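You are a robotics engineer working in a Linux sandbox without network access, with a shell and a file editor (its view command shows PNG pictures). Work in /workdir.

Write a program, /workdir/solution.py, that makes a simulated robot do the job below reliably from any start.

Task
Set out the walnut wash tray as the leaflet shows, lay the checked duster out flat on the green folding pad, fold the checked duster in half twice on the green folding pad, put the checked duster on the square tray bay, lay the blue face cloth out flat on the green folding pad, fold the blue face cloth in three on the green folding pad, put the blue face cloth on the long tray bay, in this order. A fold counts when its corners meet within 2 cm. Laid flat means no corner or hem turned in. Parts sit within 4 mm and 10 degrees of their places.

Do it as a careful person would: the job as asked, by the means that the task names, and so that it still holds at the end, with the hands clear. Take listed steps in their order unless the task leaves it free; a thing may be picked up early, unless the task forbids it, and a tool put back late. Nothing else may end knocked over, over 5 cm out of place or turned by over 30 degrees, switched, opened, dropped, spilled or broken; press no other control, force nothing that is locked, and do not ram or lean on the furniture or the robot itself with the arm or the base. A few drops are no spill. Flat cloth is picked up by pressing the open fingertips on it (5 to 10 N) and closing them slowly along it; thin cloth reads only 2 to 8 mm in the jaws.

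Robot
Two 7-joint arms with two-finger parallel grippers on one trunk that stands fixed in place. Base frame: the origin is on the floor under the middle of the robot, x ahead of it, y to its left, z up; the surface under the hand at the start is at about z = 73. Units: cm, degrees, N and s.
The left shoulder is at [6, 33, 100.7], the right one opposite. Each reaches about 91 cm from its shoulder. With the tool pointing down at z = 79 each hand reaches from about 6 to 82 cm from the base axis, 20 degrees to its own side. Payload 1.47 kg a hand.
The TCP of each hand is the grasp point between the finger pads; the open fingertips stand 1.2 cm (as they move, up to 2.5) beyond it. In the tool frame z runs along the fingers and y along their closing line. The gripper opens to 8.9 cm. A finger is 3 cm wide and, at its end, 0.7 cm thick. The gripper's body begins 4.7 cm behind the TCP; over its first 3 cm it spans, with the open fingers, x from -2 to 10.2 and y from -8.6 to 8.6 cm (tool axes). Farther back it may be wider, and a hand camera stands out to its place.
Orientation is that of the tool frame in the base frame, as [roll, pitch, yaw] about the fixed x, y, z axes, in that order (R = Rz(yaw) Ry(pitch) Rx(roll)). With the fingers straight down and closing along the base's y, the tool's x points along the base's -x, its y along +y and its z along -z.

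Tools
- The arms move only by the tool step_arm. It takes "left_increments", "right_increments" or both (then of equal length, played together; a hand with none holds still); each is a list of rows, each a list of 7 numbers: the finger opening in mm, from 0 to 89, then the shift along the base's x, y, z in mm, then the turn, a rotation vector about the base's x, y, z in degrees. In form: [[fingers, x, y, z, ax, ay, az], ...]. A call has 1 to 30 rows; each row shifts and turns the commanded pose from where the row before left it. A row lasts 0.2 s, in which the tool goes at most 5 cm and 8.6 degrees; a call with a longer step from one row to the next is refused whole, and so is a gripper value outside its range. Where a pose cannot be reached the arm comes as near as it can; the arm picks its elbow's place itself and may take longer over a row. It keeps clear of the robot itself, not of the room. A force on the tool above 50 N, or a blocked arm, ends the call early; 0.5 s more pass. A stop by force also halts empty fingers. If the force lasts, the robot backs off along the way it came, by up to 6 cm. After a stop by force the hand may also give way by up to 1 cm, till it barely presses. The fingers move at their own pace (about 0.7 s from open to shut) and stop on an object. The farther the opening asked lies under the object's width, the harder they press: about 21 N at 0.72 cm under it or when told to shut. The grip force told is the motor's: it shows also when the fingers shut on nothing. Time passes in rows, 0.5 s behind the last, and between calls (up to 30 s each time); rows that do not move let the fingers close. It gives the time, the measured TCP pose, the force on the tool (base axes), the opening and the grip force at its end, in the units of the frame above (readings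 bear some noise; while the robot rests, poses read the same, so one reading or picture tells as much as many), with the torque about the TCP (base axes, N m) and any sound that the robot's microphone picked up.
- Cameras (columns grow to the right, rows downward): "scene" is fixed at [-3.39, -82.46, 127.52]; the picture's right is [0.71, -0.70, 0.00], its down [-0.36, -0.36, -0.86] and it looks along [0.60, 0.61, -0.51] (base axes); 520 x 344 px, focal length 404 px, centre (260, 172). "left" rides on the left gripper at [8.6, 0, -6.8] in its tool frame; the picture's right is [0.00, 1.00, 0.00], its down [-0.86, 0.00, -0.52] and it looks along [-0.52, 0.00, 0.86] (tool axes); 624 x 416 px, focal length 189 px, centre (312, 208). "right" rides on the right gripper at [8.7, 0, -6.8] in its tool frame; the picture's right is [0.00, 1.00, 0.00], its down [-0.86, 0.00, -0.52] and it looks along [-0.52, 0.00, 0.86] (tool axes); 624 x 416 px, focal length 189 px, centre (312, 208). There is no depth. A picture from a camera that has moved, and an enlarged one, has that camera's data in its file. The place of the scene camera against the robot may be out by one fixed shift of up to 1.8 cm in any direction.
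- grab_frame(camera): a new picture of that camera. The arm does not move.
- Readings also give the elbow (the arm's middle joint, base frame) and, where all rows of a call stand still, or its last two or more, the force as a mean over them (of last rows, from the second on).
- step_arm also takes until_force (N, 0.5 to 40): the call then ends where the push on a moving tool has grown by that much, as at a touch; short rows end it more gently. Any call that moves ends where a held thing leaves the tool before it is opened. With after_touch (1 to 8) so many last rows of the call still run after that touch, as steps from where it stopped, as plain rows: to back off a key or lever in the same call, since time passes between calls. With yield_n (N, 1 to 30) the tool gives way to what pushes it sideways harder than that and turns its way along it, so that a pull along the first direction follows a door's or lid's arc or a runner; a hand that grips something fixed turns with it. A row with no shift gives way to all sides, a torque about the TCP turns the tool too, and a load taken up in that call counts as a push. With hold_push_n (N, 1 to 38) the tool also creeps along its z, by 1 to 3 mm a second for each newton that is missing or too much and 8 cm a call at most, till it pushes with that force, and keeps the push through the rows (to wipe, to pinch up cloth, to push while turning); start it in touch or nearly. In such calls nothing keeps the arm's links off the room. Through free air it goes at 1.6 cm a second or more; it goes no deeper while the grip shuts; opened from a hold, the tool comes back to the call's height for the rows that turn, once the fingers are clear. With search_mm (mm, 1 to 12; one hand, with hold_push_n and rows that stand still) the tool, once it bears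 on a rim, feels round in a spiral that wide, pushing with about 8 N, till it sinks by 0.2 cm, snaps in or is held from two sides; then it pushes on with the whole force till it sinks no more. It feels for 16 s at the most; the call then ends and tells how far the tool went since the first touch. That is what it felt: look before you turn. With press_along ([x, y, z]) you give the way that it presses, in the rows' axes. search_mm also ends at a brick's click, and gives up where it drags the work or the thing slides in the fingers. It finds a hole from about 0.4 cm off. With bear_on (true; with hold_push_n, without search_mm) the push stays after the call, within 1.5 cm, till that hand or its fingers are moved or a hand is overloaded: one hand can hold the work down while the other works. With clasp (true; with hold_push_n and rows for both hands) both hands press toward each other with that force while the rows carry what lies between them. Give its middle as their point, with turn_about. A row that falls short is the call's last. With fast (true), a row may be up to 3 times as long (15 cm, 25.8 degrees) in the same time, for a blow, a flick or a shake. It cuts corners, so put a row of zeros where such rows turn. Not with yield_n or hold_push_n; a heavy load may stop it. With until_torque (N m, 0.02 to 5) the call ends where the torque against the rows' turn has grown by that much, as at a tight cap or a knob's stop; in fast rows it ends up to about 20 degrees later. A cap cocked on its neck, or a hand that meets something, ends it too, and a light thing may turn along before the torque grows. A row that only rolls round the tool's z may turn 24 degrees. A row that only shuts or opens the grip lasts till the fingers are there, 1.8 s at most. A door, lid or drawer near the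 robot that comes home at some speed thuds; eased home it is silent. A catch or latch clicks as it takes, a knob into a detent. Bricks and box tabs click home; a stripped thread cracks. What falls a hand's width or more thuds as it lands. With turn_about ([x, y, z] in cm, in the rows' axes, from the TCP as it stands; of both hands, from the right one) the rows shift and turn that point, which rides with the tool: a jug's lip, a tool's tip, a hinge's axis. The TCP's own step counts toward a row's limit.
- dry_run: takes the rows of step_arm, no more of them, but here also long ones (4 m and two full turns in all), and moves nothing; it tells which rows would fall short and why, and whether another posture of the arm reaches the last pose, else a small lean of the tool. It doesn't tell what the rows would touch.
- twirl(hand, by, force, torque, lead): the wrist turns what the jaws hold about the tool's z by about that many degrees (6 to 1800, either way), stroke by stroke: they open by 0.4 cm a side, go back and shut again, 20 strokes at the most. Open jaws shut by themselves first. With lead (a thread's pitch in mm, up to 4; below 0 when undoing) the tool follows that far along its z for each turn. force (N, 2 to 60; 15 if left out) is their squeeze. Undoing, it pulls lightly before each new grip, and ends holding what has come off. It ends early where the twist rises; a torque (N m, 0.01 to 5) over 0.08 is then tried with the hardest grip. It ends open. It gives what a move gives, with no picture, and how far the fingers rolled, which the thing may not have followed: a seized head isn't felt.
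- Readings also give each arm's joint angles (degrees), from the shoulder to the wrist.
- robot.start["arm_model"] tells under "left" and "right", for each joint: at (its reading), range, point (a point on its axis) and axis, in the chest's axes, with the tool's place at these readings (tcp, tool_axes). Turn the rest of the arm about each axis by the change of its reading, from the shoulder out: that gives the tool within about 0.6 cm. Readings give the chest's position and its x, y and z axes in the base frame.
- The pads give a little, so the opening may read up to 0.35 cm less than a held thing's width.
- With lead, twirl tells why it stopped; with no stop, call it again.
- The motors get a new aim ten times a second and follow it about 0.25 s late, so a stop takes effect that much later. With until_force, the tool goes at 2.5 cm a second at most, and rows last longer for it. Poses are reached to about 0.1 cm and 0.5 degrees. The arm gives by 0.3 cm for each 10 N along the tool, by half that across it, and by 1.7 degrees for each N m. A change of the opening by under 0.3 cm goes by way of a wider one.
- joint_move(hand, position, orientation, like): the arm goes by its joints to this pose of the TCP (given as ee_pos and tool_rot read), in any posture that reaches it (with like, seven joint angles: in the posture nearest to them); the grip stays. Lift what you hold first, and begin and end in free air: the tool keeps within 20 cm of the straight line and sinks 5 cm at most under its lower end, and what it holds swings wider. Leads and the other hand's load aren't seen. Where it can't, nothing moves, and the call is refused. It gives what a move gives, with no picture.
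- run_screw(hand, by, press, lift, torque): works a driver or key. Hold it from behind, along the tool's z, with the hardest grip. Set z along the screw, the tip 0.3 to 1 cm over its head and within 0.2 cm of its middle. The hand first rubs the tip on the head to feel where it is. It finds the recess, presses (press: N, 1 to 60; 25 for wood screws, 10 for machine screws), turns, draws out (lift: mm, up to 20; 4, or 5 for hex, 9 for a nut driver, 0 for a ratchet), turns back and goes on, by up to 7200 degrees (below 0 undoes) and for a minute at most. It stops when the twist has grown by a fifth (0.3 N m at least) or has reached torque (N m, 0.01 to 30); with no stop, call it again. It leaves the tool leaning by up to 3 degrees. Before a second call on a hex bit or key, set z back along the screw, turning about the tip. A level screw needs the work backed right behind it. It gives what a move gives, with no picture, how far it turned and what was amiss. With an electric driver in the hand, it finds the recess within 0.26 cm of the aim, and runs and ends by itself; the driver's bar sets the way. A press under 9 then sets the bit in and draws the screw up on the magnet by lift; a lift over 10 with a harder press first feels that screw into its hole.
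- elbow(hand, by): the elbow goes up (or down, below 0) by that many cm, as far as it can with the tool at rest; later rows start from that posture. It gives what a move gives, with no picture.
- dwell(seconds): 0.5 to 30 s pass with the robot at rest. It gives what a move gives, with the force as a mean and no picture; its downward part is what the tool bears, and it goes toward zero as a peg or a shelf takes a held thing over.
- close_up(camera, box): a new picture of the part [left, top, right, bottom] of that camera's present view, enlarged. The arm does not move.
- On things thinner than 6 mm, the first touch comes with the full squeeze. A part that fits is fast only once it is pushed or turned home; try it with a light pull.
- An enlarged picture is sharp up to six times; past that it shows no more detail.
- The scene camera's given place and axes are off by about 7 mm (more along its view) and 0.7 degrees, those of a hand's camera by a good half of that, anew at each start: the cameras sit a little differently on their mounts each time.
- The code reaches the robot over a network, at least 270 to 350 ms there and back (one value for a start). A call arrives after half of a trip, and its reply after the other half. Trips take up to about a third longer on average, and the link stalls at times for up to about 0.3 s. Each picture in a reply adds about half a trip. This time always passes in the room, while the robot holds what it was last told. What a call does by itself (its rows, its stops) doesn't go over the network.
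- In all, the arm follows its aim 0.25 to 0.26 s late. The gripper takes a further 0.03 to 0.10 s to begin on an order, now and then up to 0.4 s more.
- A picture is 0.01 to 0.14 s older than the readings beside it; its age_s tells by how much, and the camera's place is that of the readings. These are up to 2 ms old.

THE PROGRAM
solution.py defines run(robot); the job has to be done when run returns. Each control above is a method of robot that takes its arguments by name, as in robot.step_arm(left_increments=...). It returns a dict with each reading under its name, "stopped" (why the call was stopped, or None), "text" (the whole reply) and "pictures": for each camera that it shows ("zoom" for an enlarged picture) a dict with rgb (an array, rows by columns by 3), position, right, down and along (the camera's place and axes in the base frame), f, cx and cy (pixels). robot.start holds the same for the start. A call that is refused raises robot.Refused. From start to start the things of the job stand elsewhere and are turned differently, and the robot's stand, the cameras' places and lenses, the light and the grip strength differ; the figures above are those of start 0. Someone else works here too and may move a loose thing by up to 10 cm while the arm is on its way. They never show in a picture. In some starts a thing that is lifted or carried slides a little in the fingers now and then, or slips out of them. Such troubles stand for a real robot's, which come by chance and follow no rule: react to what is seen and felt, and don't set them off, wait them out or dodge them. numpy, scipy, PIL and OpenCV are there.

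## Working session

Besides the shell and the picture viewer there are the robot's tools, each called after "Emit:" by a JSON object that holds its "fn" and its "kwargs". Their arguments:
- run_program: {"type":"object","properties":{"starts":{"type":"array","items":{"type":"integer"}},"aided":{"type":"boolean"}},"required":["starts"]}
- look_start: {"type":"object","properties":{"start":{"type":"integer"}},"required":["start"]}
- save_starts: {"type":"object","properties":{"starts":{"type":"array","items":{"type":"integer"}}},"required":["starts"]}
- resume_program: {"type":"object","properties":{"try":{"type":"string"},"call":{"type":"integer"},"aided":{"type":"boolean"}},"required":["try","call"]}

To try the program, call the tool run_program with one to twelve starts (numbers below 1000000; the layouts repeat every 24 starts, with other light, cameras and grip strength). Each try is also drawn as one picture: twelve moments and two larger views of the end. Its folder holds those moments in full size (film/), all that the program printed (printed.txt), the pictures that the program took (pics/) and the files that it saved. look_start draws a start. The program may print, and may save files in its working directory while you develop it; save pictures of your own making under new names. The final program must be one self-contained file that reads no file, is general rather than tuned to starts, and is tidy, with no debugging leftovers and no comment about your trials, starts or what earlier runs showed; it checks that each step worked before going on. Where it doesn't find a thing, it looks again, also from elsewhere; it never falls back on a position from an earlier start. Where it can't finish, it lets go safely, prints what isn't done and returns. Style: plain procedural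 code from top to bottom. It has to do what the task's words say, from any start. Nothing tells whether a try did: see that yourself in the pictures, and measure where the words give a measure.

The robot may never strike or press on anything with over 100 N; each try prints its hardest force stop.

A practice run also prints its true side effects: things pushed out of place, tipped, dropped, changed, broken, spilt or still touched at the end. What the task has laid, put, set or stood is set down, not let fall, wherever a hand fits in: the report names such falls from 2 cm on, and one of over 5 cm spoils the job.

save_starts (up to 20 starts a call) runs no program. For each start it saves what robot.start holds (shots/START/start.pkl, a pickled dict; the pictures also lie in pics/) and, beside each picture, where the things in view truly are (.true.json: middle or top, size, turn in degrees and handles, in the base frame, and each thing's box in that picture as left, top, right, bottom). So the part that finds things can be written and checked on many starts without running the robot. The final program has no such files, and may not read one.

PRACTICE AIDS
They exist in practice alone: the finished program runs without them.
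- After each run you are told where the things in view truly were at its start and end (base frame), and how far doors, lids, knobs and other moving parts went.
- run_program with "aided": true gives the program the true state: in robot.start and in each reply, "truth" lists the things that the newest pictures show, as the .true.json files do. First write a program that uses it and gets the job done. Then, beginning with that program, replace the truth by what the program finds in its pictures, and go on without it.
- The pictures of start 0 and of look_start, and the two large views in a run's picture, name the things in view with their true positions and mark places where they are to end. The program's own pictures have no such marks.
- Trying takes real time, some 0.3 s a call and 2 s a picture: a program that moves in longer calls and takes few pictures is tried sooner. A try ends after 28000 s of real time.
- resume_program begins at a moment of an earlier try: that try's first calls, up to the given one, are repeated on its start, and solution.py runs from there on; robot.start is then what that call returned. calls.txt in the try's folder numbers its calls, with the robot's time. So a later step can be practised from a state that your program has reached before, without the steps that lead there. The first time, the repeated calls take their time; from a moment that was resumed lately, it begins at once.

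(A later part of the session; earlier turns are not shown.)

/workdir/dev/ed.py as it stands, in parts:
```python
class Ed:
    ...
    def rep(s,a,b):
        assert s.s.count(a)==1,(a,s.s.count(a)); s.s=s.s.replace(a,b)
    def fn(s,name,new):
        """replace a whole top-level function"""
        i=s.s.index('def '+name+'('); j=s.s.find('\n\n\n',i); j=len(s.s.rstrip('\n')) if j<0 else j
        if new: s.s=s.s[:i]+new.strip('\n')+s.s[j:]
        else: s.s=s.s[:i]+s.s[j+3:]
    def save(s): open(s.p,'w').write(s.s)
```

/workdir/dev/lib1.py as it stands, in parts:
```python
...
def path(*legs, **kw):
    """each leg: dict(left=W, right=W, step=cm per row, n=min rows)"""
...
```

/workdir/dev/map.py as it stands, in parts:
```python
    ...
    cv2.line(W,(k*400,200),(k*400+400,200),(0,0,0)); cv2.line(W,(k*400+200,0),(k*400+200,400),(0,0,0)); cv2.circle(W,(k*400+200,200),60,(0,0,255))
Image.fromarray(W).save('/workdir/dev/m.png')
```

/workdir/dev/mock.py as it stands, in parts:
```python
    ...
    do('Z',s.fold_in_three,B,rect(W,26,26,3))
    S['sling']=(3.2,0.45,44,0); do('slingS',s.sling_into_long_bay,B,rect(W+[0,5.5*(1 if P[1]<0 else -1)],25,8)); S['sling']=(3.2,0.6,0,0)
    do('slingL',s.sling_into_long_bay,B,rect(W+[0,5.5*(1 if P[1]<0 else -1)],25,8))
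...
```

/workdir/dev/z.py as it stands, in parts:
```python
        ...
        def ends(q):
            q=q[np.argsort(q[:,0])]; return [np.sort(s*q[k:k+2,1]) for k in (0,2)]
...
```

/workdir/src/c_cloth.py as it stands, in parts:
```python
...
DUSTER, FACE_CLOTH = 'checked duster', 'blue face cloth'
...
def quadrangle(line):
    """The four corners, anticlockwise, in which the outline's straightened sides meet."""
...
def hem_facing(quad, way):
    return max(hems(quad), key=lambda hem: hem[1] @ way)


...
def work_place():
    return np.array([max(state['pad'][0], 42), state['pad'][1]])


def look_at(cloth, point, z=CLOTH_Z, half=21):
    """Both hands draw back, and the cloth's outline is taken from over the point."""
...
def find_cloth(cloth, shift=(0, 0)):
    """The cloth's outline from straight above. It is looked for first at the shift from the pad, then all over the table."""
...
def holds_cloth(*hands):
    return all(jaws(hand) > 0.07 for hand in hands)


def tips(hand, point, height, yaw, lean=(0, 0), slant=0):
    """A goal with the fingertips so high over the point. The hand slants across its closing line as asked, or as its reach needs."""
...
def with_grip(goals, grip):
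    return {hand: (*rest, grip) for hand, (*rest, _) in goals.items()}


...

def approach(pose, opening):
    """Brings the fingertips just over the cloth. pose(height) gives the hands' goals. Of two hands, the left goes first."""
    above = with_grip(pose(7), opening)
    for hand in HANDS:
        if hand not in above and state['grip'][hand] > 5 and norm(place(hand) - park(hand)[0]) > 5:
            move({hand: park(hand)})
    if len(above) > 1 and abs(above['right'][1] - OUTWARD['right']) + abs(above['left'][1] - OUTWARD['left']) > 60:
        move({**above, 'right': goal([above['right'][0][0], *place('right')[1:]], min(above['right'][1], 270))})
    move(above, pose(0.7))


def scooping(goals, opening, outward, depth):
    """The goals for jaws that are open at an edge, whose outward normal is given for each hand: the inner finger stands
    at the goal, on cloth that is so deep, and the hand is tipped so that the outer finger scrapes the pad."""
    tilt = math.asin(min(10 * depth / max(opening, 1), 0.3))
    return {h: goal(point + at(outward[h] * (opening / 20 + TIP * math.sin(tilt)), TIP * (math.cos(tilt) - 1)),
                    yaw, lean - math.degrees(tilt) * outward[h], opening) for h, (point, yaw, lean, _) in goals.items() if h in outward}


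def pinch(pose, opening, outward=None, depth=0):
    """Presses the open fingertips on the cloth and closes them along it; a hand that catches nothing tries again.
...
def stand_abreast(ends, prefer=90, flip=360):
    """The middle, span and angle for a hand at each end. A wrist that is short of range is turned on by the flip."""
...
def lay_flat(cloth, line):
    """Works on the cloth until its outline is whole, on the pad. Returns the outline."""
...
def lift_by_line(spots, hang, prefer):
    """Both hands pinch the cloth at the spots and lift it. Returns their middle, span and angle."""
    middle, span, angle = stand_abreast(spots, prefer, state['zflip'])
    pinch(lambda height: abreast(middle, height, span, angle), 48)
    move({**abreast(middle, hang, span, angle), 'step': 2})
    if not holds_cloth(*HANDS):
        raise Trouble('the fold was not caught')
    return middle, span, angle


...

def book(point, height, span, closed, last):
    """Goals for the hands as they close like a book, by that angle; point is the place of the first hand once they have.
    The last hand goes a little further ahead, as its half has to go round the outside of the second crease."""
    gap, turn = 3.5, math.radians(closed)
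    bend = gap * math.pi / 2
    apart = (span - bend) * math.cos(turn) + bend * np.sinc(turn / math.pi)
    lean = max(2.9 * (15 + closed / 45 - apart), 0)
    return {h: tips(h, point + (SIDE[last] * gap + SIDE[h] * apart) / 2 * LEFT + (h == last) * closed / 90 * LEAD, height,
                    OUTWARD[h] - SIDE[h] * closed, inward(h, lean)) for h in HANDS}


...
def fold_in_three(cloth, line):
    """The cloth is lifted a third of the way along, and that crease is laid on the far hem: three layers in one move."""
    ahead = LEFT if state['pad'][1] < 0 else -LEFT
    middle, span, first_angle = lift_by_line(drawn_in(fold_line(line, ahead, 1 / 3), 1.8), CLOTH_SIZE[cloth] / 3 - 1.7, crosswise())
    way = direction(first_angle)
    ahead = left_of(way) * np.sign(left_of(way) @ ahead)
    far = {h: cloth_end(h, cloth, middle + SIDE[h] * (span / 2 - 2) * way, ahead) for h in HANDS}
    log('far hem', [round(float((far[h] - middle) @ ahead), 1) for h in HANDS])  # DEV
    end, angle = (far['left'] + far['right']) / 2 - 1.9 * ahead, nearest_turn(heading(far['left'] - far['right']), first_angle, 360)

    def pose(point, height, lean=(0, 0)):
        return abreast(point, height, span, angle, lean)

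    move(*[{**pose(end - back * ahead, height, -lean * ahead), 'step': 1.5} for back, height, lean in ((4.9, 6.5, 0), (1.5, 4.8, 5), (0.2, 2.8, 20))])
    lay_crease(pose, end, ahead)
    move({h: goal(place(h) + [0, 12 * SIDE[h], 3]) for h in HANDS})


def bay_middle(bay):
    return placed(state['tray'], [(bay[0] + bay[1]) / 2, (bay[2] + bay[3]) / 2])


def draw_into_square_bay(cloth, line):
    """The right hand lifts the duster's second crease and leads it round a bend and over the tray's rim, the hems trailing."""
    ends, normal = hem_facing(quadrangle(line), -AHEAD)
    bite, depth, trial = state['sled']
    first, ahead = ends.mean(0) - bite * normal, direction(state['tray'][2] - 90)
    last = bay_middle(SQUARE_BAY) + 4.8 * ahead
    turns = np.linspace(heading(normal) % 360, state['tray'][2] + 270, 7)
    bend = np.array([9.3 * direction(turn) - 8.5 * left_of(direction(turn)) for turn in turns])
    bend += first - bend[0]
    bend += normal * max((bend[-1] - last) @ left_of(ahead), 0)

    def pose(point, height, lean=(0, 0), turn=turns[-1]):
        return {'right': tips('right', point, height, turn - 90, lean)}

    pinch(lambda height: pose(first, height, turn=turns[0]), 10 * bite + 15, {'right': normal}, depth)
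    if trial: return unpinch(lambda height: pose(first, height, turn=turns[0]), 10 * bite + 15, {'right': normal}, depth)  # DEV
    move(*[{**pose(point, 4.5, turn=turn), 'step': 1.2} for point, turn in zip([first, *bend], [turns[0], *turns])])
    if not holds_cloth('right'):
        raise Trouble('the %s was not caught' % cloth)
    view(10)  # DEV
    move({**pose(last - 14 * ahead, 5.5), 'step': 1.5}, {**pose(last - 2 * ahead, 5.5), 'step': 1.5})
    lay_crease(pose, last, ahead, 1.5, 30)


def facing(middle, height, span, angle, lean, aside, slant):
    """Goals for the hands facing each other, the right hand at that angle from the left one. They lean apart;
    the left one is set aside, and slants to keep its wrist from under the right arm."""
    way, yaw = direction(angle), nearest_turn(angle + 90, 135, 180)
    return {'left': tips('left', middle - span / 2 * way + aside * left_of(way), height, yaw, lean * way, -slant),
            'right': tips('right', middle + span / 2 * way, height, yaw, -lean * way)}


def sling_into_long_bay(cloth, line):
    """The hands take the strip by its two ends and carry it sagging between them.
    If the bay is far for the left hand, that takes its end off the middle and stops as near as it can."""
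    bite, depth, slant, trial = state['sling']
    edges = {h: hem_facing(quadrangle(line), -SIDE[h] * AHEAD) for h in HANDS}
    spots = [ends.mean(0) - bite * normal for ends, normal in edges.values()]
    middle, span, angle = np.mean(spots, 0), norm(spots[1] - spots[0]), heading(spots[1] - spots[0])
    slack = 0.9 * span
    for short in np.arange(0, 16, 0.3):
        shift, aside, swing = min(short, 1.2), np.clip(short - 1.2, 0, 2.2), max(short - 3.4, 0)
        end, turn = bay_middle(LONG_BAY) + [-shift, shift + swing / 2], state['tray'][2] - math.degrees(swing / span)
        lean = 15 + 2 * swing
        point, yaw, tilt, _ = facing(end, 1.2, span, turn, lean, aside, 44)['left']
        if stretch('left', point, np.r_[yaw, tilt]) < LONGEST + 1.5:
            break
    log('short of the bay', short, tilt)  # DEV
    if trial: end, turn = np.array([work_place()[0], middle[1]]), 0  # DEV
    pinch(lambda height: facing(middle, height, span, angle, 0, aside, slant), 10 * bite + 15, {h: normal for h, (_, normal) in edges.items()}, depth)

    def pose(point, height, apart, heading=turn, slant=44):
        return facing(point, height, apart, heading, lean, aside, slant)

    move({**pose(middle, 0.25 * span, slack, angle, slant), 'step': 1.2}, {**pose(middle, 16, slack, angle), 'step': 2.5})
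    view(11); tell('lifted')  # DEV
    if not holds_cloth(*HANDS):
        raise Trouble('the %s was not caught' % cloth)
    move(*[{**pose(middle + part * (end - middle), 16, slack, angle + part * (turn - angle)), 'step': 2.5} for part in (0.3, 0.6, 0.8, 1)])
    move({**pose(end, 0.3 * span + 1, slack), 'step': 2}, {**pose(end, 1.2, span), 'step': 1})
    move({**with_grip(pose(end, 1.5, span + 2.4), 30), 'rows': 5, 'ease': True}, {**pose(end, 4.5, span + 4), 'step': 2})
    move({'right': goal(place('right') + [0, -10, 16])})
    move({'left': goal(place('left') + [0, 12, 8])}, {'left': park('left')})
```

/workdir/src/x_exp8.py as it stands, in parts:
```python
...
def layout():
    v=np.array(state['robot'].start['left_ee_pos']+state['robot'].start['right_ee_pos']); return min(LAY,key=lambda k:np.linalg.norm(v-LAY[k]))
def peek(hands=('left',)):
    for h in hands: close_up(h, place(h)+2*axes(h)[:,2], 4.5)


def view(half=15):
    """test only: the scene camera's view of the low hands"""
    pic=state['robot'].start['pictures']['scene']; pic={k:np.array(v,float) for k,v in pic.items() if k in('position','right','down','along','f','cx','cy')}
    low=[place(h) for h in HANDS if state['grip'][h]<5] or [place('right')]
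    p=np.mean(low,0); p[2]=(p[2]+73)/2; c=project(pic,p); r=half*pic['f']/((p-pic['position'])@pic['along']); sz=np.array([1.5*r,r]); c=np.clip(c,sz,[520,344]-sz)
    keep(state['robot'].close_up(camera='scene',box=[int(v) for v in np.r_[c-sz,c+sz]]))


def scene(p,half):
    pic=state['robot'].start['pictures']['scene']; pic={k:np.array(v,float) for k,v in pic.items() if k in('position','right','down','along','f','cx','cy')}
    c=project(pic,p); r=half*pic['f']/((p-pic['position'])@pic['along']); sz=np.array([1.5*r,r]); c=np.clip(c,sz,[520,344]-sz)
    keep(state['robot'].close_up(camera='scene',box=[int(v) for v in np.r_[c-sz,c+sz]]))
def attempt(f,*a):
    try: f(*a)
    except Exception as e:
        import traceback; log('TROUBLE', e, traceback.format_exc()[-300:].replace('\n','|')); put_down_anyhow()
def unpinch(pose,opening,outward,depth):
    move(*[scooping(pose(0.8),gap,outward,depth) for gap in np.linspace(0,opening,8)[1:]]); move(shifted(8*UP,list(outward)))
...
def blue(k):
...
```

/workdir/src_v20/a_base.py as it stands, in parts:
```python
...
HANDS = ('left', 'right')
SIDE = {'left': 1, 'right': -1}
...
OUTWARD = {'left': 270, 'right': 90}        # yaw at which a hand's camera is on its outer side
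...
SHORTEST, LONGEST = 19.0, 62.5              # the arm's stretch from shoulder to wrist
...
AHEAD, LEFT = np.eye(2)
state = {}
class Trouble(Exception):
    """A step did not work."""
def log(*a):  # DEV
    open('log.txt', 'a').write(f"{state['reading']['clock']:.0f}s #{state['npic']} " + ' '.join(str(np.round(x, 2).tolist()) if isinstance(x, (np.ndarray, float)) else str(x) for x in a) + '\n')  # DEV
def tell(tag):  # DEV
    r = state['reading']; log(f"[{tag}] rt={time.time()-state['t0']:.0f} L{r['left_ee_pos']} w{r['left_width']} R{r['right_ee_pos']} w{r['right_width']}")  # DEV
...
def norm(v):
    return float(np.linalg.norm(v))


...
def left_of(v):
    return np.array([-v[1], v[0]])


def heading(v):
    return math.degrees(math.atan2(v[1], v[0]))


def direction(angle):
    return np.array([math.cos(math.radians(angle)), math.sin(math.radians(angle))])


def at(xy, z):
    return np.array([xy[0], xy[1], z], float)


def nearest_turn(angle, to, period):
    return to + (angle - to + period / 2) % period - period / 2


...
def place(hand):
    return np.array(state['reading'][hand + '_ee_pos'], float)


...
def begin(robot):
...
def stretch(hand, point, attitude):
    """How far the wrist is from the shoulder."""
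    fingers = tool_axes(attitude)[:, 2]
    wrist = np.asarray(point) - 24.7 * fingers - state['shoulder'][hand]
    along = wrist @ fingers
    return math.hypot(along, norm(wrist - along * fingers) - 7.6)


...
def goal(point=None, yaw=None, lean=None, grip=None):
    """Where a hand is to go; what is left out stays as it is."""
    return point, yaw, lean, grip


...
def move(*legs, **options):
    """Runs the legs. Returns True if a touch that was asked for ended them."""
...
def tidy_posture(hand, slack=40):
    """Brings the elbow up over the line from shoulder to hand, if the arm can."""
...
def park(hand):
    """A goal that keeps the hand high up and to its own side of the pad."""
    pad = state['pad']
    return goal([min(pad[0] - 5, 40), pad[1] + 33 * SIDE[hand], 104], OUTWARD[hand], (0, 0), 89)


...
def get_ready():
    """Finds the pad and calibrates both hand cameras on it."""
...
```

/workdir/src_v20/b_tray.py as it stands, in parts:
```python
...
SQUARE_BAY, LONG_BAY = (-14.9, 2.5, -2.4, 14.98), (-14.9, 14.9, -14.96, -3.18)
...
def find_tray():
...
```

```bash
cd /workdir; cat > /tmp/e3.py <<'EOF'
import sys; sys.path.insert(0,'/workdir/dev')
from ed import Ed
e=Ed('c_cloth.py')
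e.rep("max(opening, 1), 0.3))","max(opening, 1), 0.15))")
e.fn('approach','''
def approach(pose, opening):
    """Brings the fingertips just over the cloth. pose(height) gives the hands' goals. If two hands must turn far, the left goes first."""
    high = with_grip(pose(17), opening)
    for hand in HANDS:
        if hand not in high and state['grip'][hand] > 5 and norm(place(hand) - park(hand)[0]) > 5:
            move({hand: park(hand)})
    if len(high) > 1 and sum(abs(high[h][1] - OUTWARD[h]) for h in HANDS) > 60:
        move({**high, 'right': goal([high['right'][0][0], *place('right')[1:]], min(high['right'][1], 270))})
    else:
        move(high)
    for hand in high:
        tidy_posture(hand)
    move(high, pose(7), pose(0.7))
''')
e.rep("stand_abreast(spots, prefer, state['zflip'])","stand_abreast(spots, prefer, 180)")
e.rep("ahead = LEFT if state['pad'][1] < 0 else -LEFT\n","ahead = folding_way()\n")
e.rep("def book(",'''def folding_way():
    """The face cloth is folded towards the robot's middle."""
    return LEFT if state['pad'][1] < 0 else -LEFT


def book(''')
e.rep("""    bite, depth, trial = state['sled']
    first, ahead = ends.mean(0) - bite * normal""","""    first, ahead = ends.mean(0) - 2.5 * normal""")
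e.rep("10 * bite + 15, {'right': normal}, depth)\n    if trial: return unpinch(lambda height: pose(first, height, turn=turns[0]), 10 * bite + 15, {'right': normal}, depth)  # DEV\n","40, {'right': normal}, 0.5)\n")
e.fn('facing','''
def facing(middle, height, span, angle, lean, aside, slant):
    """Goals for the hands facing each other, the right hand at that angle from the left one, each set aside and leaning outward.
    The left one slants, to keep its wrist from under the right arm."""
    way, yaw = direction(angle), nearest_turn(angle + 90, 135, 180)
    return {h: tips(h, middle - SIDE[h] * span / 2 * way + aside[h] * left_of(way), height, yaw, SIDE[h] * lean[h] * way,
                    -slant * (h == 'left')) for h in HANDS}
''')
e.fn('sling_into_long_bay','''
def sling_into_long_bay(cloth, line):
    """The hands take the strip by its two ends, near the lower crease where the layers stand apart, and carry it sagging between them.
    If the bay is far for the left hand, that takes its end further left and stops as near as it can."""
    bite, off, trial = state['sling']
    edges = {h: hem_facing(quadrangle(line), -SIDE[h] * AHEAD) for h in HANDS}
    spots = [ends.mean(0) - bite * normal for ends, normal in edges.values()]
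    middle, span, angle = np.mean(spots, 0), norm(spots[1] - spots[0]), heading(spots[1] - spots[0])
    slack, usual = 0.9 * span, -off * folding_way()[1]
    for short in np.arange(0, 20, 0.3):
        shift, aside = min(short, 1.3), {'left': min(usual + max(short - 1.3, 0), 2.2), 'right': usual}
        swing = max(short - shift - aside['left'] + usual, 0)
        end, turn = bay_middle(LONG_BAY) + [-shift, shift + swing / 2], state['tray'][2] - math.degrees(swing / span)
        lean = {'left': 7 + 4 * shift + 2 * swing, 'right': 15}
        point, yaw, tilt, _ = facing(end, 1.2, span, turn, lean, aside, 32)['left']
        if stretch('left', point, np.r_[yaw, tilt]) < LONGEST + 1.5:
            break
    log('short of the bay', short, tilt, aside['left'], swing)  # DEV
    if trial: end, turn = np.array([work_place()[0], middle[1]]), 0  # DEV
    pinch(lambda height: facing(middle, height, span, angle, dict.fromkeys(HANDS, 0), aside, 0), 10 * bite + 15,
          {h: normal for h, (_, normal) in edges.items()}, 0.35)
    peek(HANDS)  # DEV

    def pose(part, height, apart):
        if trial: part = 0  # DEV
        return facing(middle + part * (end - middle), height, apart, angle + part * (turn - angle), lean, aside, 32 * part)

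    move({**pose(0, 0.25 * span, slack), 'step': 1.2}, {**pose(0, 15, slack), 'step': 2.5})
    view(11); tell('lifted')  # DEV
    if not holds_cloth(*HANDS):
        raise Trouble('the %s was not caught' % cloth)
    move(*[{**pose(part, 15, slack), 'step': 2.5} for part in (0.3, 0.6, 0.8, 1)])
    move({**pose(1, 0.3 * span + 1, slack), 'step': 2}, {**pose(1, 1.2, span), 'step': 1})
    move({**with_grip(pose(1, 1.5, span + 2.4), 30), 'rows': 5, 'ease': True}, {**pose(1, 4.5, span + 4), 'step': 2})
    move({'right': goal(place('right') + [0, -10, 16])})
    move({'left': goal(place('left') + [2, 12, 8])}, {'left': goal(at(work_place() - 6 * LEFT, 98), lean=(0, 0))}, {'left': park('left')})
''')
e.save()
s=open('/workdir/src/x_exp8.py').read()
head=s[:s.index('def unpinch(')]
body='''def blue(k,j):
    cloth=FACE_CLOTH; state['limit']=state['reading']['clock']+190
    line=lay_flat(cloth,find_cloth(cloth,(0,0) if j else (14,30))); log('FOLD')
    fold_in_three(cloth,line); line=find_cloth(cloth)
    trial=j==0 and state['reading']['clock']<380
    state['sling']=(*SLING[(k+j)%2],trial); log('SLING',state['sling'])
    sling_into_long_bay(cloth,line)
    if not trial:
        state['done']=1; look_at(cloth,bay_middle(LONG_BAY),74.2,16); scene(at(bay_middle(LONG_BAY)-10*AHEAD,74.5),6)
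def run(robot):
    begin(robot)
    k=STARTS.index(layout())
    try:
        get_ready(); find_tray(); tell('ready')
        for j in range(2):
            if 'done' not in state: log('BLUE'); attempt(blue,k,j)
    except Exception as e:
        import traceback; log(traceback.format_exc()[-500:])
    tell('end'); pickle.dump(state['replies'],open('log.pkl','wb'))
STARTS=[0,12,4,5,10,6,2,3,7,15,22,9]
SLING=[(3.2,1.7),(4.2,1.7)]
'''
open('/workdir/src/x_exp9.py','w').write(head+body)
m=open('/workdir/dev/mock.py').read()
m=m.replace("S['sling']=(3.2,0.45,44,0)","S['sling']=(4.2,1.7,0)").replace("S['sling']=(3.2,0.6,0,0)","S['sling']=(3.2,1.7,0)").replace("W+[0,5.5*","W+[2,5.5*")
open('/workdir/dev/mock.py','w').write(m)
EOF
python3 /tmp/e3.py; cat src/a_base.py src/b_tray.py src/c_cloth.py src/x_exp9.py > solution.py; python3 dev/undef.py; python3 dev/mock.py 2>&1 | cut -c1-260
```

```text
undefined set()
unused ['set_out_tray', 'fold_in_four', 'draw_into_square_bay'] dups []
    short of the bay 10.799999999999999 [  3.54579077 -60.58867359] 2.2 5.599999999999998
    short of the bay 9.9 [  6.91363805 -59.62182158] 2.2 4.699999999999999
   Z hands=(1.2, [61.0, -15.0, 93.0], [183.0, 18.0, 1.0], [40.0, -16.0, 93.0], [183.0, 0.0, -0.0])
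   slingS lfar=64.0 llean=61
   slingL lfar=63.9 llean=60
    short of the bay 3.0 [ 12.2 -56. ] 0.0 0.0
    short of the bay 2.4 [ 12.2 -56. ] -0.6000000000000001 0.0
   slingS lfar=63.7 llean=57
   slingL lfar=64.0 llean=57
    short of the bay 1.2 [ 11.8 -56. ] -1.7 0.0
    short of the bay 0.8999999999999999 [ 10.6 -56. ] -1.7 0.0
   slingS lfar=63.9 llean=57
   slingL lfar=64.0 llean=57
    short of the bay 0.6 [  9.4 -56. ] -1.7 0.0
    short of the bay 0.3 [  8.2 -56. ] -1.7 0.0
   slingS lfar=63.6 llean=57
   slingL lfar=63.7 llean=57
```

Emit:
{"fn": "run_program", "kwargs": {"starts": [0,12,4,5,10,6,2,3,7,15,22,9], "aided": true}}

```text
start 0: the program ran to its end; ended at 570 s after 211 calls; force stops 0; side effects: none; picture: runs/022_start0/film.png
truly, at the start (base frame, cm): white soap dish middle [74.2, -0.9, 74.2], turned -75.0 degrees; lilac guest soap middle [70.5, 12.4, 74.2], turned 88.0 degrees; teal tooth mug middle [73.8, -13.5, 77.2], turned -121.0 degrees; green shampoo bottle middle [72.5, -29.0, 76.6], turned -93.0 degrees; orange shower gel bottle middle [74.1, -38.0, 76.6], turned 12.0 degrees; pink lotion bottle middle [71.8, -22.5, 76.6], turned 65.0 degrees; checked duster middle [43.1, 19.0, 74.8]; green folding pad top [50.5, -11.5, 73.3], turned 90.0 degrees; square tray bay top [44.3, -41.2, 73.6], turned 90.0 degrees; blue face cloth middle [63.1, 24.0, 75.3]; long tray bay top [50.5, -56.6, 73.6], turned 90.0 degrees; walnut wash tray middle [50.5, -47.5, 73.9], turned -90.0 degrees
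truly, at the end (base frame, cm): white soap dish middle [74.2, -0.9, 74.2], turned -75.0 degrees; lilac guest soap middle [70.5, 12.4, 74.2], turned 88.0 degrees; teal tooth mug middle [73.8, -13.5, 77.2], turned -121.0 degrees; green shampoo bottle middle [72.5, -29.0, 76.6], turned -93.0 degrees; orange shower gel bottle middle [74.1, -38.0, 76.6], turned 12.0 degrees; pink lotion bottle middle [71.7, -22.5, 76.6], turned 65.0 degrees; checked duster middle [43.1, 19.0, 74.8]; green folding pad top [50.5, -11.5, 73.3], turned 90.0 degrees; square tray bay top [44.3, -41.2, 73.6], turned 90.0 degrees; blue face cloth middle [47.6, -54.3, 74.5]; long tray bay top [50.5, -56.6, 73.6], turned 90.0 degrees; walnut wash tray middle [50.5, -47.5, 73.9], turned -90.0 degrees

start 12: the program ran to its end; ended at 741 s after 287 calls; force stops 0; side effects: none; picture: runs/022_start12/film.png
truly, at the start (base frame, cm): white soap dish middle [76.2, 3.2, 74.2], turned -67.0 degrees; lilac guest soap middle [76.2, 17.0, 74.2], turned 43.0 degrees; teal tooth mug middle [77.1, -10.6, 77.2], turned 40.0 degrees; green shampoo bottle middle [73.1, -41.7, 76.6], turned 14.0 degrees; orange shower gel bottle middle [75.4, -25.6, 76.6], turned -162.0 degrees; pink lotion bottle middle [70.1, -5.6, 76.6], turned 92.0 degrees; checked duster middle [36.3, 26.4, 74.4]; green folding pad top [50.5, -1.5, 73.3], turned 90.0 degrees; square tray bay top [44.3, -31.2, 73.6], turned 90.0 degrees; blue face cloth middle [60.4, 28.7, 75.2]; long tray bay top [50.5, -46.6, 73.6], turned 90.0 degrees; walnut wash tray middle [50.5, -37.5, 73.9], turned -90.0 degrees; wash tray leaflet middle [92.9, -5.0, 86.3], turned -90.0 degrees
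truly, at the end (base frame, cm): white soap dish middle [76.2, 3.2, 74.2], turned -67.0 degrees; lilac guest soap middle [76.2, 17.0, 74.2], turned 43.0 degrees; teal tooth mug middle [77.1, -10.6, 77.2], turned 40.0 degrees; green shampoo bottle middle [73.1, -41.7, 76.6], turned 14.0 degrees; orange shower gel bottle middle [75.4, -25.6, 76.6], turned -162.0 degrees; pink lotion bottle middle [70.1, -5.6, 76.6], turned 92.0 degrees; checked duster middle [36.3, 26.4, 74.4]; green folding pad top [50.5, -1.5, 73.3], turned 90.0 degrees; square tray bay top [44.3, -31.2, 73.6], turned 90.0 degrees; blue face cloth middle [49.9, -48.1, 74.9]; long tray bay top [50.5, -46.6, 73.6], turned 90.0 degrees; walnut wash tray middle [50.5, -37.5, 73.9], turned -90.0 degrees

start 4: the program ran to its end; ended at 434 s after 165 calls; force stops 0; side effects: none; picture: runs/022_start4/film.png
truly, at the start (base frame, cm): white soap dish middle [68.6, 9.7, 74.2], turned 95.0 degrees; lilac guest soap middle [70.3, -6.7, 74.2], turned 148.0 degrees; teal tooth mug middle [71.3, -29.8, 77.2], turned 175.0 degrees; green shampoo bottle middle [67.8, -20.2, 76.6], turned -129.0 degrees; orange shower gel bottle middle [67.0, -39.1, 76.6], turned -18.0 degrees; pink lotion bottle middle [73.1, 1.2, 76.6], turned 86.0 degrees; checked duster middle [40.0, 30.1, 75.2]; green folding pad top [45.5, -1.5, 73.3], turned 90.0 degrees; square tray bay top [39.3, -31.2, 73.6], turned 90.0 degrees; blue face cloth middle [65.7, 31.2, 74.9]; long tray bay top [45.5, -46.6, 73.6], turned 90.0 degrees; walnut wash tray middle [45.5, -37.5, 73.9], turned -90.0 degrees
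truly, at the end (base frame, cm): white soap dish middle [68.6, 9.7, 74.2], turned 95.0 degrees; lilac guest soap middle [70.3, -6.7, 74.2], turned 148.0 degrees; teal tooth mug middle [71.3, -29.8, 77.2], turned 175.0 degrees; green shampoo bottle middle [67.8, -20.2, 76.6], turned -129.0 degrees; orange shower gel bottle middle [67.0, -39.1, 76.6], turned -18.0 degrees; pink lotion bottle middle [73.1, 1.2, 76.6], turned 86.0 degrees; checked duster middle [40.0, 30.1, 75.2]; green folding pad top [45.5, -1.5, 73.3], turned 90.0 degrees; square tray bay top [39.3, -31.2, 73.6], turned 90.0 degrees; blue face cloth middle [44.9, -48.2, 74.5]; long tray bay top [45.5, -46.6, 73.6], turned 90.0 degrees; walnut wash tray middle [45.5, -37.5, 73.9], turned -90.0 degrees

start 5: the program ran to its end; ended at 623 s after 231 calls; force stops 1, the hardest at 52 N; side effects: none; picture: runs/022_start5/film.png
truly, at the start (base frame, cm): white soap dish middle [63.7, -1.0, 74.2], turned -78.0 degrees; lilac guest soap middle [64.8, 14.9, 74.2], turned -172.0 degrees; teal tooth mug middle [64.5, -15.6, 77.2], turned -166.0 degrees; green shampoo bottle middle [67.9, -23.6, 76.6], turned 143.0 degrees; orange shower gel bottle middle [59.9, -36.1, 76.6], turned -115.0 degrees; pink lotion bottle middle [71.8, -34.2, 76.6], turned -104.0 degrees; checked duster middle [27.2, 24.7, 74.5]; green folding pad top [40.5, -1.5, 73.3], turned 90.0 degrees; square tray bay top [34.3, -31.2, 73.6], turned 90.0 degrees; blue face cloth middle [50.0, 35.5, 74.9]; long tray bay top [40.5, -46.6, 73.6], turned 90.0 degrees; walnut wash tray middle [40.5, -37.5, 73.9], turned -90.0 degrees; wash tray leaflet middle [82.1, -2.0, 86.3], turned -88.0 degrees
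truly, at the end (base frame, cm): white soap dish middle [63.7, -1.0, 74.2], turned -78.0 degrees; lilac guest soap middle [64.8, 14.9, 74.2], turned -172.0 degrees; teal tooth mug middle [64.9, -15.7, 77.2], turned -171.0 degrees; green shampoo bottle middle [67.9, -23.6, 76.6], turned 143.0 degrees; orange shower gel bottle middle [59.9, -36.1, 76.6], turned -115.0 degrees; pink lotion bottle middle [71.8, -34.2, 76.6], turned -104.0 degrees; checked duster middle [27.2, 24.7, 74.5]; green folding pad top [40.5, -1.5, 73.3], turned 90.0 degrees; square tray bay top [34.3, -31.2, 73.6], turned 90.0 degrees; blue face cloth middle [44.0, 5.0, 73.7]; long tray bay top [40.5, -46.6, 73.6], turned 90.0 degrees; walnut wash tray middle [40.5, -37.5, 73.9], turned -90.0 degrees

start 10: the program ran to its end; ended at 508 s after 195 calls; force stops 0; side effects: none; picture: runs/022_start10/film.png
truly, at the start (base frame, cm): white soap dish middle [69.2, 15.5, 74.2], turned -91.0 degrees; lilac guest soap middle [68.0, 28.4, 74.2], turned -153.0 degrees; teal tooth mug middle [68.7, 5.6, 77.2], turned -169.0 degrees; green shampoo bottle middle [65.4, -18.7, 76.6], turned -118.0 degrees; orange shower gel bottle middle [67.2, -8.0, 76.6], turned 25.0 degrees; pink lotion bottle middle [71.5, -22.2, 76.6], turned 118.0 degrees; checked duster middle [33.9, 35.1, 75.4]; green folding pad top [45.5, 8.5, 73.3], turned 90.0 degrees; square tray bay top [39.3, -21.2, 73.6], turned 90.0 degrees; blue face cloth middle [57.3, 44.7, 75.0]; long tray bay top [45.5, -36.6, 73.6], turned 90.0 degrees; walnut wash tray middle [45.5, -27.5, 73.9], turned -90.0 degrees; wash tray leaflet middle [85.9, 3.7, 86.3], turned -88.0 degrees
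truly, at the end (base frame, cm): white soap dish middle [69.2, 15.5, 74.2], turned -91.0 degrees; lilac guest soap middle [68.0, 28.4, 74.2], turned -153.0 degrees; teal tooth mug middle [68.7, 5.6, 77.2], turned -169.0 degrees; green shampoo bottle middle [65.4, -18.7, 76.6], turned -118.0 degrees; orange shower gel bottle middle [67.2, -8.0, 76.6], turned 25.0 degrees; pink lotion bottle middle [71.5, -22.2, 76.6], turned 118.0 degrees; checked duster middle [33.8, 35.1, 75.3]; green folding pad top [45.5, 8.5, 73.3], turned 90.0 degrees; square tray bay top [39.3, -21.2, 73.6], turned 90.0 degrees; blue face cloth middle [45.3, -36.6, 74.1]; long tray bay top [45.5, -36.6, 73.6], turned 90.0 degrees; walnut wash tray middle [45.5, -27.5, 73.9], turned -90.0 degrees

start 6: the program ran to its end; ended at 642 s after 246 calls; force stops 0; side effects: none; picture: runs/022_start6/film.png
truly, at the start (base frame, cm): white soap dish middle [64.3, -10.0, 74.2], turned 43.0 degrees; lilac guest soap middle [64.3, 14.9, 74.2], turned 59.0 degrees; teal tooth mug middle [70.3, -34.8, 77.2], turned 148.0 degrees; green shampoo bottle middle [59.6, -46.0, 76.6], turned 169.0 degrees; orange shower gel bottle middle [62.0, -34.5, 76.6], turned -148.0 degrees; pink lotion bottle middle [63.5, -25.3, 76.6], turned -48.0 degrees; checked duster middle [28.4, 24.2, 75.0]; green folding pad top [40.5, -6.5, 73.3], turned 90.0 degrees; square tray bay top [34.3, -36.2, 73.6], turned 90.0 degrees; blue face cloth middle [51.2, 27.5, 75.4]; long tray bay top [40.5, -51.6, 73.6], turned 90.0 degrees; walnut wash tray middle [40.5, -42.5, 73.9], turned -90.0 degrees
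truly, at the end (base frame, cm): white soap dish middle [64.3, -10.0, 74.2], turned 43.0 degrees; lilac guest soap middle [64.3, 14.9, 74.2], turned 59.0 degrees; teal tooth mug middle [70.3, -34.8, 77.2], turned 148.0 degrees; green shampoo bottle middle [59.6, -46.0, 76.6], turned 169.0 degrees; orange shower gel bottle middle [62.0, -34.5, 76.6], turned -148.0 degrees; pink lotion bottle middle [63.5, -25.3, 76.6], turned -48.0 degrees; checked duster middle [28.4, 24.2, 75.0]; green folding pad top [40.5, -6.5, 73.3], turned 90.0 degrees; square tray bay top [34.3, -36.2, 73.6], turned 90.0 degrees; blue face cloth middle [39.7, -52.2, 74.7]; long tray bay top [40.5, -51.6, 73.6], turned 90.0 degrees; walnut wash tray middle [40.5, -42.5, 73.9], turned -90.0 degrees

start 2: the program ran to its end; ended at 529 s after 203 calls; force stops 0; side effects: none; picture: runs/022_start2/film.png
truly, at the start (base frame, cm): white soap dish middle [68.3, 12.1, 74.2], turned -98.0 degrees; lilac guest soap middle [62.5, 27.7, 74.2], turned 56.0 degrees; teal tooth mug middle [66.5, -12.3, 77.2], turned -39.0 degrees; green shampoo bottle middle [65.5, -20.2, 76.6], turned -61.0 degrees; orange shower gel bottle middle [61.4, -5.0, 76.6], turned 177.0 degrees; pink lotion bottle middle [65.6, 3.7, 76.6], turned 81.0 degrees; checked duster middle [27.2, 39.6, 75.0]; green folding pad top [40.5, 8.5, 73.3], turned 90.0 degrees; square tray bay top [34.3, -21.2, 73.6], turned 90.0 degrees; blue face cloth middle [45.9, 36.1, 74.8]; long tray bay top [40.5, -36.6, 73.6], turned 90.0 degrees; walnut wash tray middle [40.5, -27.5, 73.9], turned -90.0 degrees
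truly, at the end (base frame, cm): white soap dish middle [68.3, 12.1, 74.2], turned -98.0 degrees; lilac guest soap middle [62.5, 27.7, 74.2], turned 56.0 degrees; teal tooth mug middle [66.5, -12.3, 77.2], turned -39.0 degrees; green shampoo bottle middle [65.5, -20.2, 76.6], turned -61.0 degrees; orange shower gel bottle middle [61.4, -5.0, 76.6], turned 176.0 degrees; pink lotion bottle middle [65.6, 3.7, 76.6], turned 81.0 degrees; checked duster middle [27.2, 39.6, 75.0]; green folding pad top [40.5, 8.5, 73.3], turned 90.0 degrees; square tray bay top [34.2, -21.2, 73.6], turned 90.0 degrees; blue face cloth middle [40.2, -36.8, 74.2]; long tray bay top [40.5, -36.6, 73.6], turned 90.0 degrees; walnut wash tray middle [40.5, -27.5, 73.9], turned -90.0 degrees

start 3: the program ran to its end; ended at 747 s after 298 calls; force stops 0; side effects: none; picture: runs/022_start3/film.png
truly, at the start (base frame, cm): white soap dish middle [71.1, -2.7, 74.2], turned -87.0 degrees; lilac guest soap middle [70.3, 11.3, 74.2], turned 56.0 degrees; teal tooth mug middle [68.9, -14.0, 77.2], turned -161.0 degrees; green shampoo bottle middle [69.6, -42.3, 76.6], turned -92.0 degrees; orange shower gel bottle middle [70.7, -26.9, 76.6], turned 104.0 degrees; pink lotion bottle middle [75.4, -37.0, 76.6], turned -172.0 degrees; checked duster middle [35.9, 15.7, 75.4]; green folding pad top [45.5, -6.5, 73.3], turned 90.0 degrees; square tray bay top [39.3, -36.2, 73.6], turned 90.0 degrees; blue face cloth middle [58.1, 25.9, 75.0]; long tray bay top [45.5, -51.6, 73.6], turned 90.0 degrees; walnut wash tray middle [45.5, -42.5, 73.9], turned -90.0 degrees
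truly, at the end (base frame, cm): white soap dish middle [71.1, -2.7, 74.2], turned -87.0 degrees; lilac guest soap middle [70.3, 11.3, 74.2], turned 56.0 degrees; teal tooth mug middle [68.9, -14.0, 77.2], turned -161.0 degrees; green shampoo bottle middle [69.6, -42.3, 76.6], turned -92.0 degrees; orange shower gel bottle middle [70.7, -26.9, 76.6], turned 104.0 degrees; pink lotion bottle middle [75.4, -37.0, 76.6], turned -172.0 degrees; checked duster middle [35.7, 15.7, 75.2]; green folding pad top [45.5, -6.5, 73.3], turned 90.0 degrees; square tray bay top [39.3, -36.2, 73.6], turned 90.0 degrees; blue face cloth middle [51.6, -11.6, 74.0]; long tray bay top [45.5, -51.6, 73.6], turned 90.0 degrees; walnut wash tray middle [45.5, -42.5, 73.9], turned -90.0 degrees

start 7: the program ran to its end; ended at 414 s after 157 calls; force stops 0; side effects: none; picture: runs/022_start7/film.png
truly, at the start (base frame, cm): white soap dish middle [70.5, 9.1, 74.2], turned 20.0 degrees; lilac guest soap middle [72.4, 22.7, 74.2], turned -38.0 degrees; teal tooth mug middle [72.5, -7.2, 77.2], turned -80.0 degrees; green shampoo bottle middle [67.2, -22.6, 76.6], turned -173.0 degrees; orange shower gel bottle middle [70.0, -39.1, 76.6], turned -28.0 degrees; pink lotion bottle middle [66.6, -16.7, 76.6], turned 102.0 degrees; checked duster middle [37.4, 34.1, 74.8]; green folding pad top [45.5, 3.5, 73.3], turned 90.0 degrees; square tray bay top [39.3, -26.2, 73.6], turned 90.0 degrees; blue face cloth middle [57.0, 33.1, 75.1]; long tray bay top [45.5, -41.6, 73.6], turned 90.0 degrees; walnut wash tray middle [45.5, -32.5, 73.9], turned -90.0 degrees
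truly, at the end (base frame, cm): white soap dish middle [70.5, 9.1, 74.2], turned 20.0 degrees; lilac guest soap middle [72.4, 22.7, 74.2], turned -38.0 degrees; teal tooth mug middle [72.5, -7.2, 77.2], turned -80.0 degrees; green shampoo bottle middle [67.2, -22.6, 76.6], turned -173.0 degrees; orange shower gel bottle middle [70.0, -39.1, 76.6], turned -28.0 degrees; pink lotion bottle middle [66.6, -16.7, 76.6], turned 102.0 degrees; checked duster middle [37.4, 34.1, 74.8]; green folding pad top [45.5, 3.5, 73.3], turned 90.0 degrees; square tray bay top [39.3, -26.2, 73.6], turned 90.0 degrees; blue face cloth middle [44.9, -42.4, 74.3]; long tray bay top [45.5, -41.6, 73.6], turned 90.0 degrees; walnut wash tray middle [45.5, -32.5, 73.9], turned -90.0 degrees

start 15: the program ran to its end; ended at 465 s after 185 calls; force stops 0; side effects: none; picture: runs/022_start15/film.png
truly, at the start (base frame, cm): white soap dish middle [74.0, 14.0, 74.2], turned -99.0 degrees; lilac guest soap middle [74.9, 30.2, 74.2], turned -43.0 degrees; teal tooth mug middle [72.7, 2.6, 77.2], turned -93.0 degrees; green shampoo bottle middle [70.3, -13.8, 76.6], turned -130.0 degrees; orange shower gel bottle middle [69.8, -5.9, 76.6], turned -35.0 degrees; pink lotion bottle middle [77.5, -11.1, 76.6], turned 18.0 degrees; checked duster middle [34.3, 34.3, 72.8]; green folding pad top [50.5, 8.5, 73.3], turned 90.0 degrees; square tray bay top [44.3, -21.2, 73.6], turned 90.0 degrees; blue face cloth middle [59.0, 43.8, 75.1]; long tray bay top [50.5, -36.6, 73.6], turned 90.0 degrees; walnut wash tray middle [50.5, -27.5, 73.9], turned -90.0 degrees
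truly, at the end (base frame, cm): white soap dish middle [74.0, 14.0, 74.2], turned -99.0 degrees; lilac guest soap middle [74.9, 30.2, 74.2], turned -43.0 degrees; teal tooth mug middle [75.1, 2.8, 77.2], turned -84.0 degrees; green shampoo bottle middle [70.3, -13.8, 76.6], turned -130.0 degrees; orange shower gel bottle middle [69.8, -5.9, 76.6], turned -35.0 degrees; pink lotion bottle middle [77.5, -11.1, 76.6], turned 18.0 degrees; checked duster middle [34.3, 34.3, 72.8]; green folding pad top [50.5, 8.5, 73.3], turned 90.0 degrees; square tray bay top [44.3, -21.2, 73.6], turned 90.0 degrees; blue face cloth middle [50.0, -36.2, 74.3]; long tray bay top [50.5, -36.6, 73.6], turned 90.0 degrees; walnut wash tray middle [50.5, -27.5, 73.9], turned -90.0 degrees

start 22: the program ran to its end; ended at 757 s after 299 calls; force stops 7, the hardest at 50 N; side effects: none; picture: runs/022_start22/film.png
truly, at the start (base frame, cm): white soap dish middle [75.2, 8.2, 74.2], turned -83.0 degrees; lilac guest soap middle [75.4, 18.2, 74.2], turned -156.0 degrees; teal tooth mug middle [76.7, -2.0, 77.2], turned 38.0 degrees; green shampoo bottle middle [77.5, -31.7, 76.6], turned -106.0 degrees; orange shower gel bottle middle [70.9, -9.1, 76.6], turned 172.0 degrees; pink lotion bottle middle [70.7, -16.5, 76.6], turned -92.0 degrees; checked duster middle [39.6, 30.5, 74.6]; green folding pad top [50.5, 3.5, 73.3], turned 90.0 degrees; square tray bay top [44.3, -26.2, 73.6], turned 90.0 degrees; blue face cloth middle [60.5, 32.4, 75.2]; long tray bay top [50.5, -41.6, 73.6], turned 90.0 degrees; walnut wash tray middle [50.5, -32.5, 73.9], turned -90.0 degrees; wash tray leaflet middle [92.9, 0.0, 86.3], turned -90.0 degrees
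truly, at the end (base frame, cm): white soap dish middle [75.2, 8.2, 74.2], turned -83.0 degrees; lilac guest soap middle [75.4, 18.2, 74.2], turned -156.0 degrees; teal tooth mug middle [76.7, -2.0, 77.2], turned 38.0 degrees; green shampoo bottle middle [77.5, -31.7, 76.6], turned -106.0 degrees; orange shower gel bottle middle [71.0, -9.5, 76.6], turned 172.0 degrees; pink lotion bottle middle [70.7, -16.5, 76.6], turned -92.0 degrees; checked duster middle [39.6, 30.5, 74.6]; green folding pad top [50.5, 3.5, 73.3], turned 90.0 degrees; square tray bay top [45.1, -12.3, 73.9], turned 72.0 degrees; blue face cloth middle [50.2, -39.9, 74.7]; long tray bay top [46.3, -28.9, 73.7], turned 72.0 degrees; walnut wash tray middle [49.1, -20.3, 74.1], turned -108.0 degrees

start 9: the program ran to its end; ended at 557 s after 216 calls; force stops 0; side effects: none; picture: runs/022_start9/film.png
truly, at the start (base frame, cm): white soap dish middle [64.0, -3.2, 74.2], turned -88.0 degrees; lilac guest soap middle [65.4, 14.7, 74.2], turned -119.0 degrees; teal tooth mug middle [64.0, -14.0, 77.2], turned -90.0 degrees; green shampoo bottle middle [64.8, -28.9, 76.6], turned 1.0 degrees; orange shower gel bottle middle [60.8, -21.3, 76.6], turned -75.0 degrees; pink lotion bottle middle [65.4, -41.3, 76.6], turned 48.0 degrees; checked duster middle [34.4, 17.6, 74.7]; green folding pad top [40.5, -6.5, 73.3], turned 90.0 degrees; square tray bay top [34.3, -36.2, 73.6], turned 90.0 degrees; blue face cloth middle [53.5, 23.2, 75.2]; long tray bay top [40.5, -51.6, 73.6], turned 90.0 degrees; walnut wash tray middle [40.5, -42.5, 73.9], turned -90.0 degrees; wash tray leaflet middle [82.4, -9.2, 86.3], turned -93.0 degrees
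truly, at the end (base frame, cm): white soap dish middle [64.0, -3.2, 74.2], turned -88.0 degrees; lilac guest soap middle [65.4, 14.7, 74.2], turned -119.0 degrees; teal tooth mug middle [66.2, -13.5, 77.2], turned -80.0 degrees; green shampoo bottle middle [64.8, -28.9, 76.6], turned 1.0 degrees; orange shower gel bottle middle [60.8, -21.3, 76.6], turned -75.0 degrees; pink lotion bottle middle [65.4, -41.3, 76.6], turned 48.0 degrees; checked duster middle [34.4, 17.6, 74.7]; green folding pad top [40.5, -6.5, 73.3], turned 90.0 degrees; square tray bay top [34.3, -36.2, 73.6], turned 90.0 degrees; blue face cloth middle [40.3, -52.5, 74.7]; long tray bay top [40.5, -51.6, 73.6], turned 90.0 degrees; walnut wash tray middle [40.5, -42.5, 73.9], turned -90.0 degrees
```

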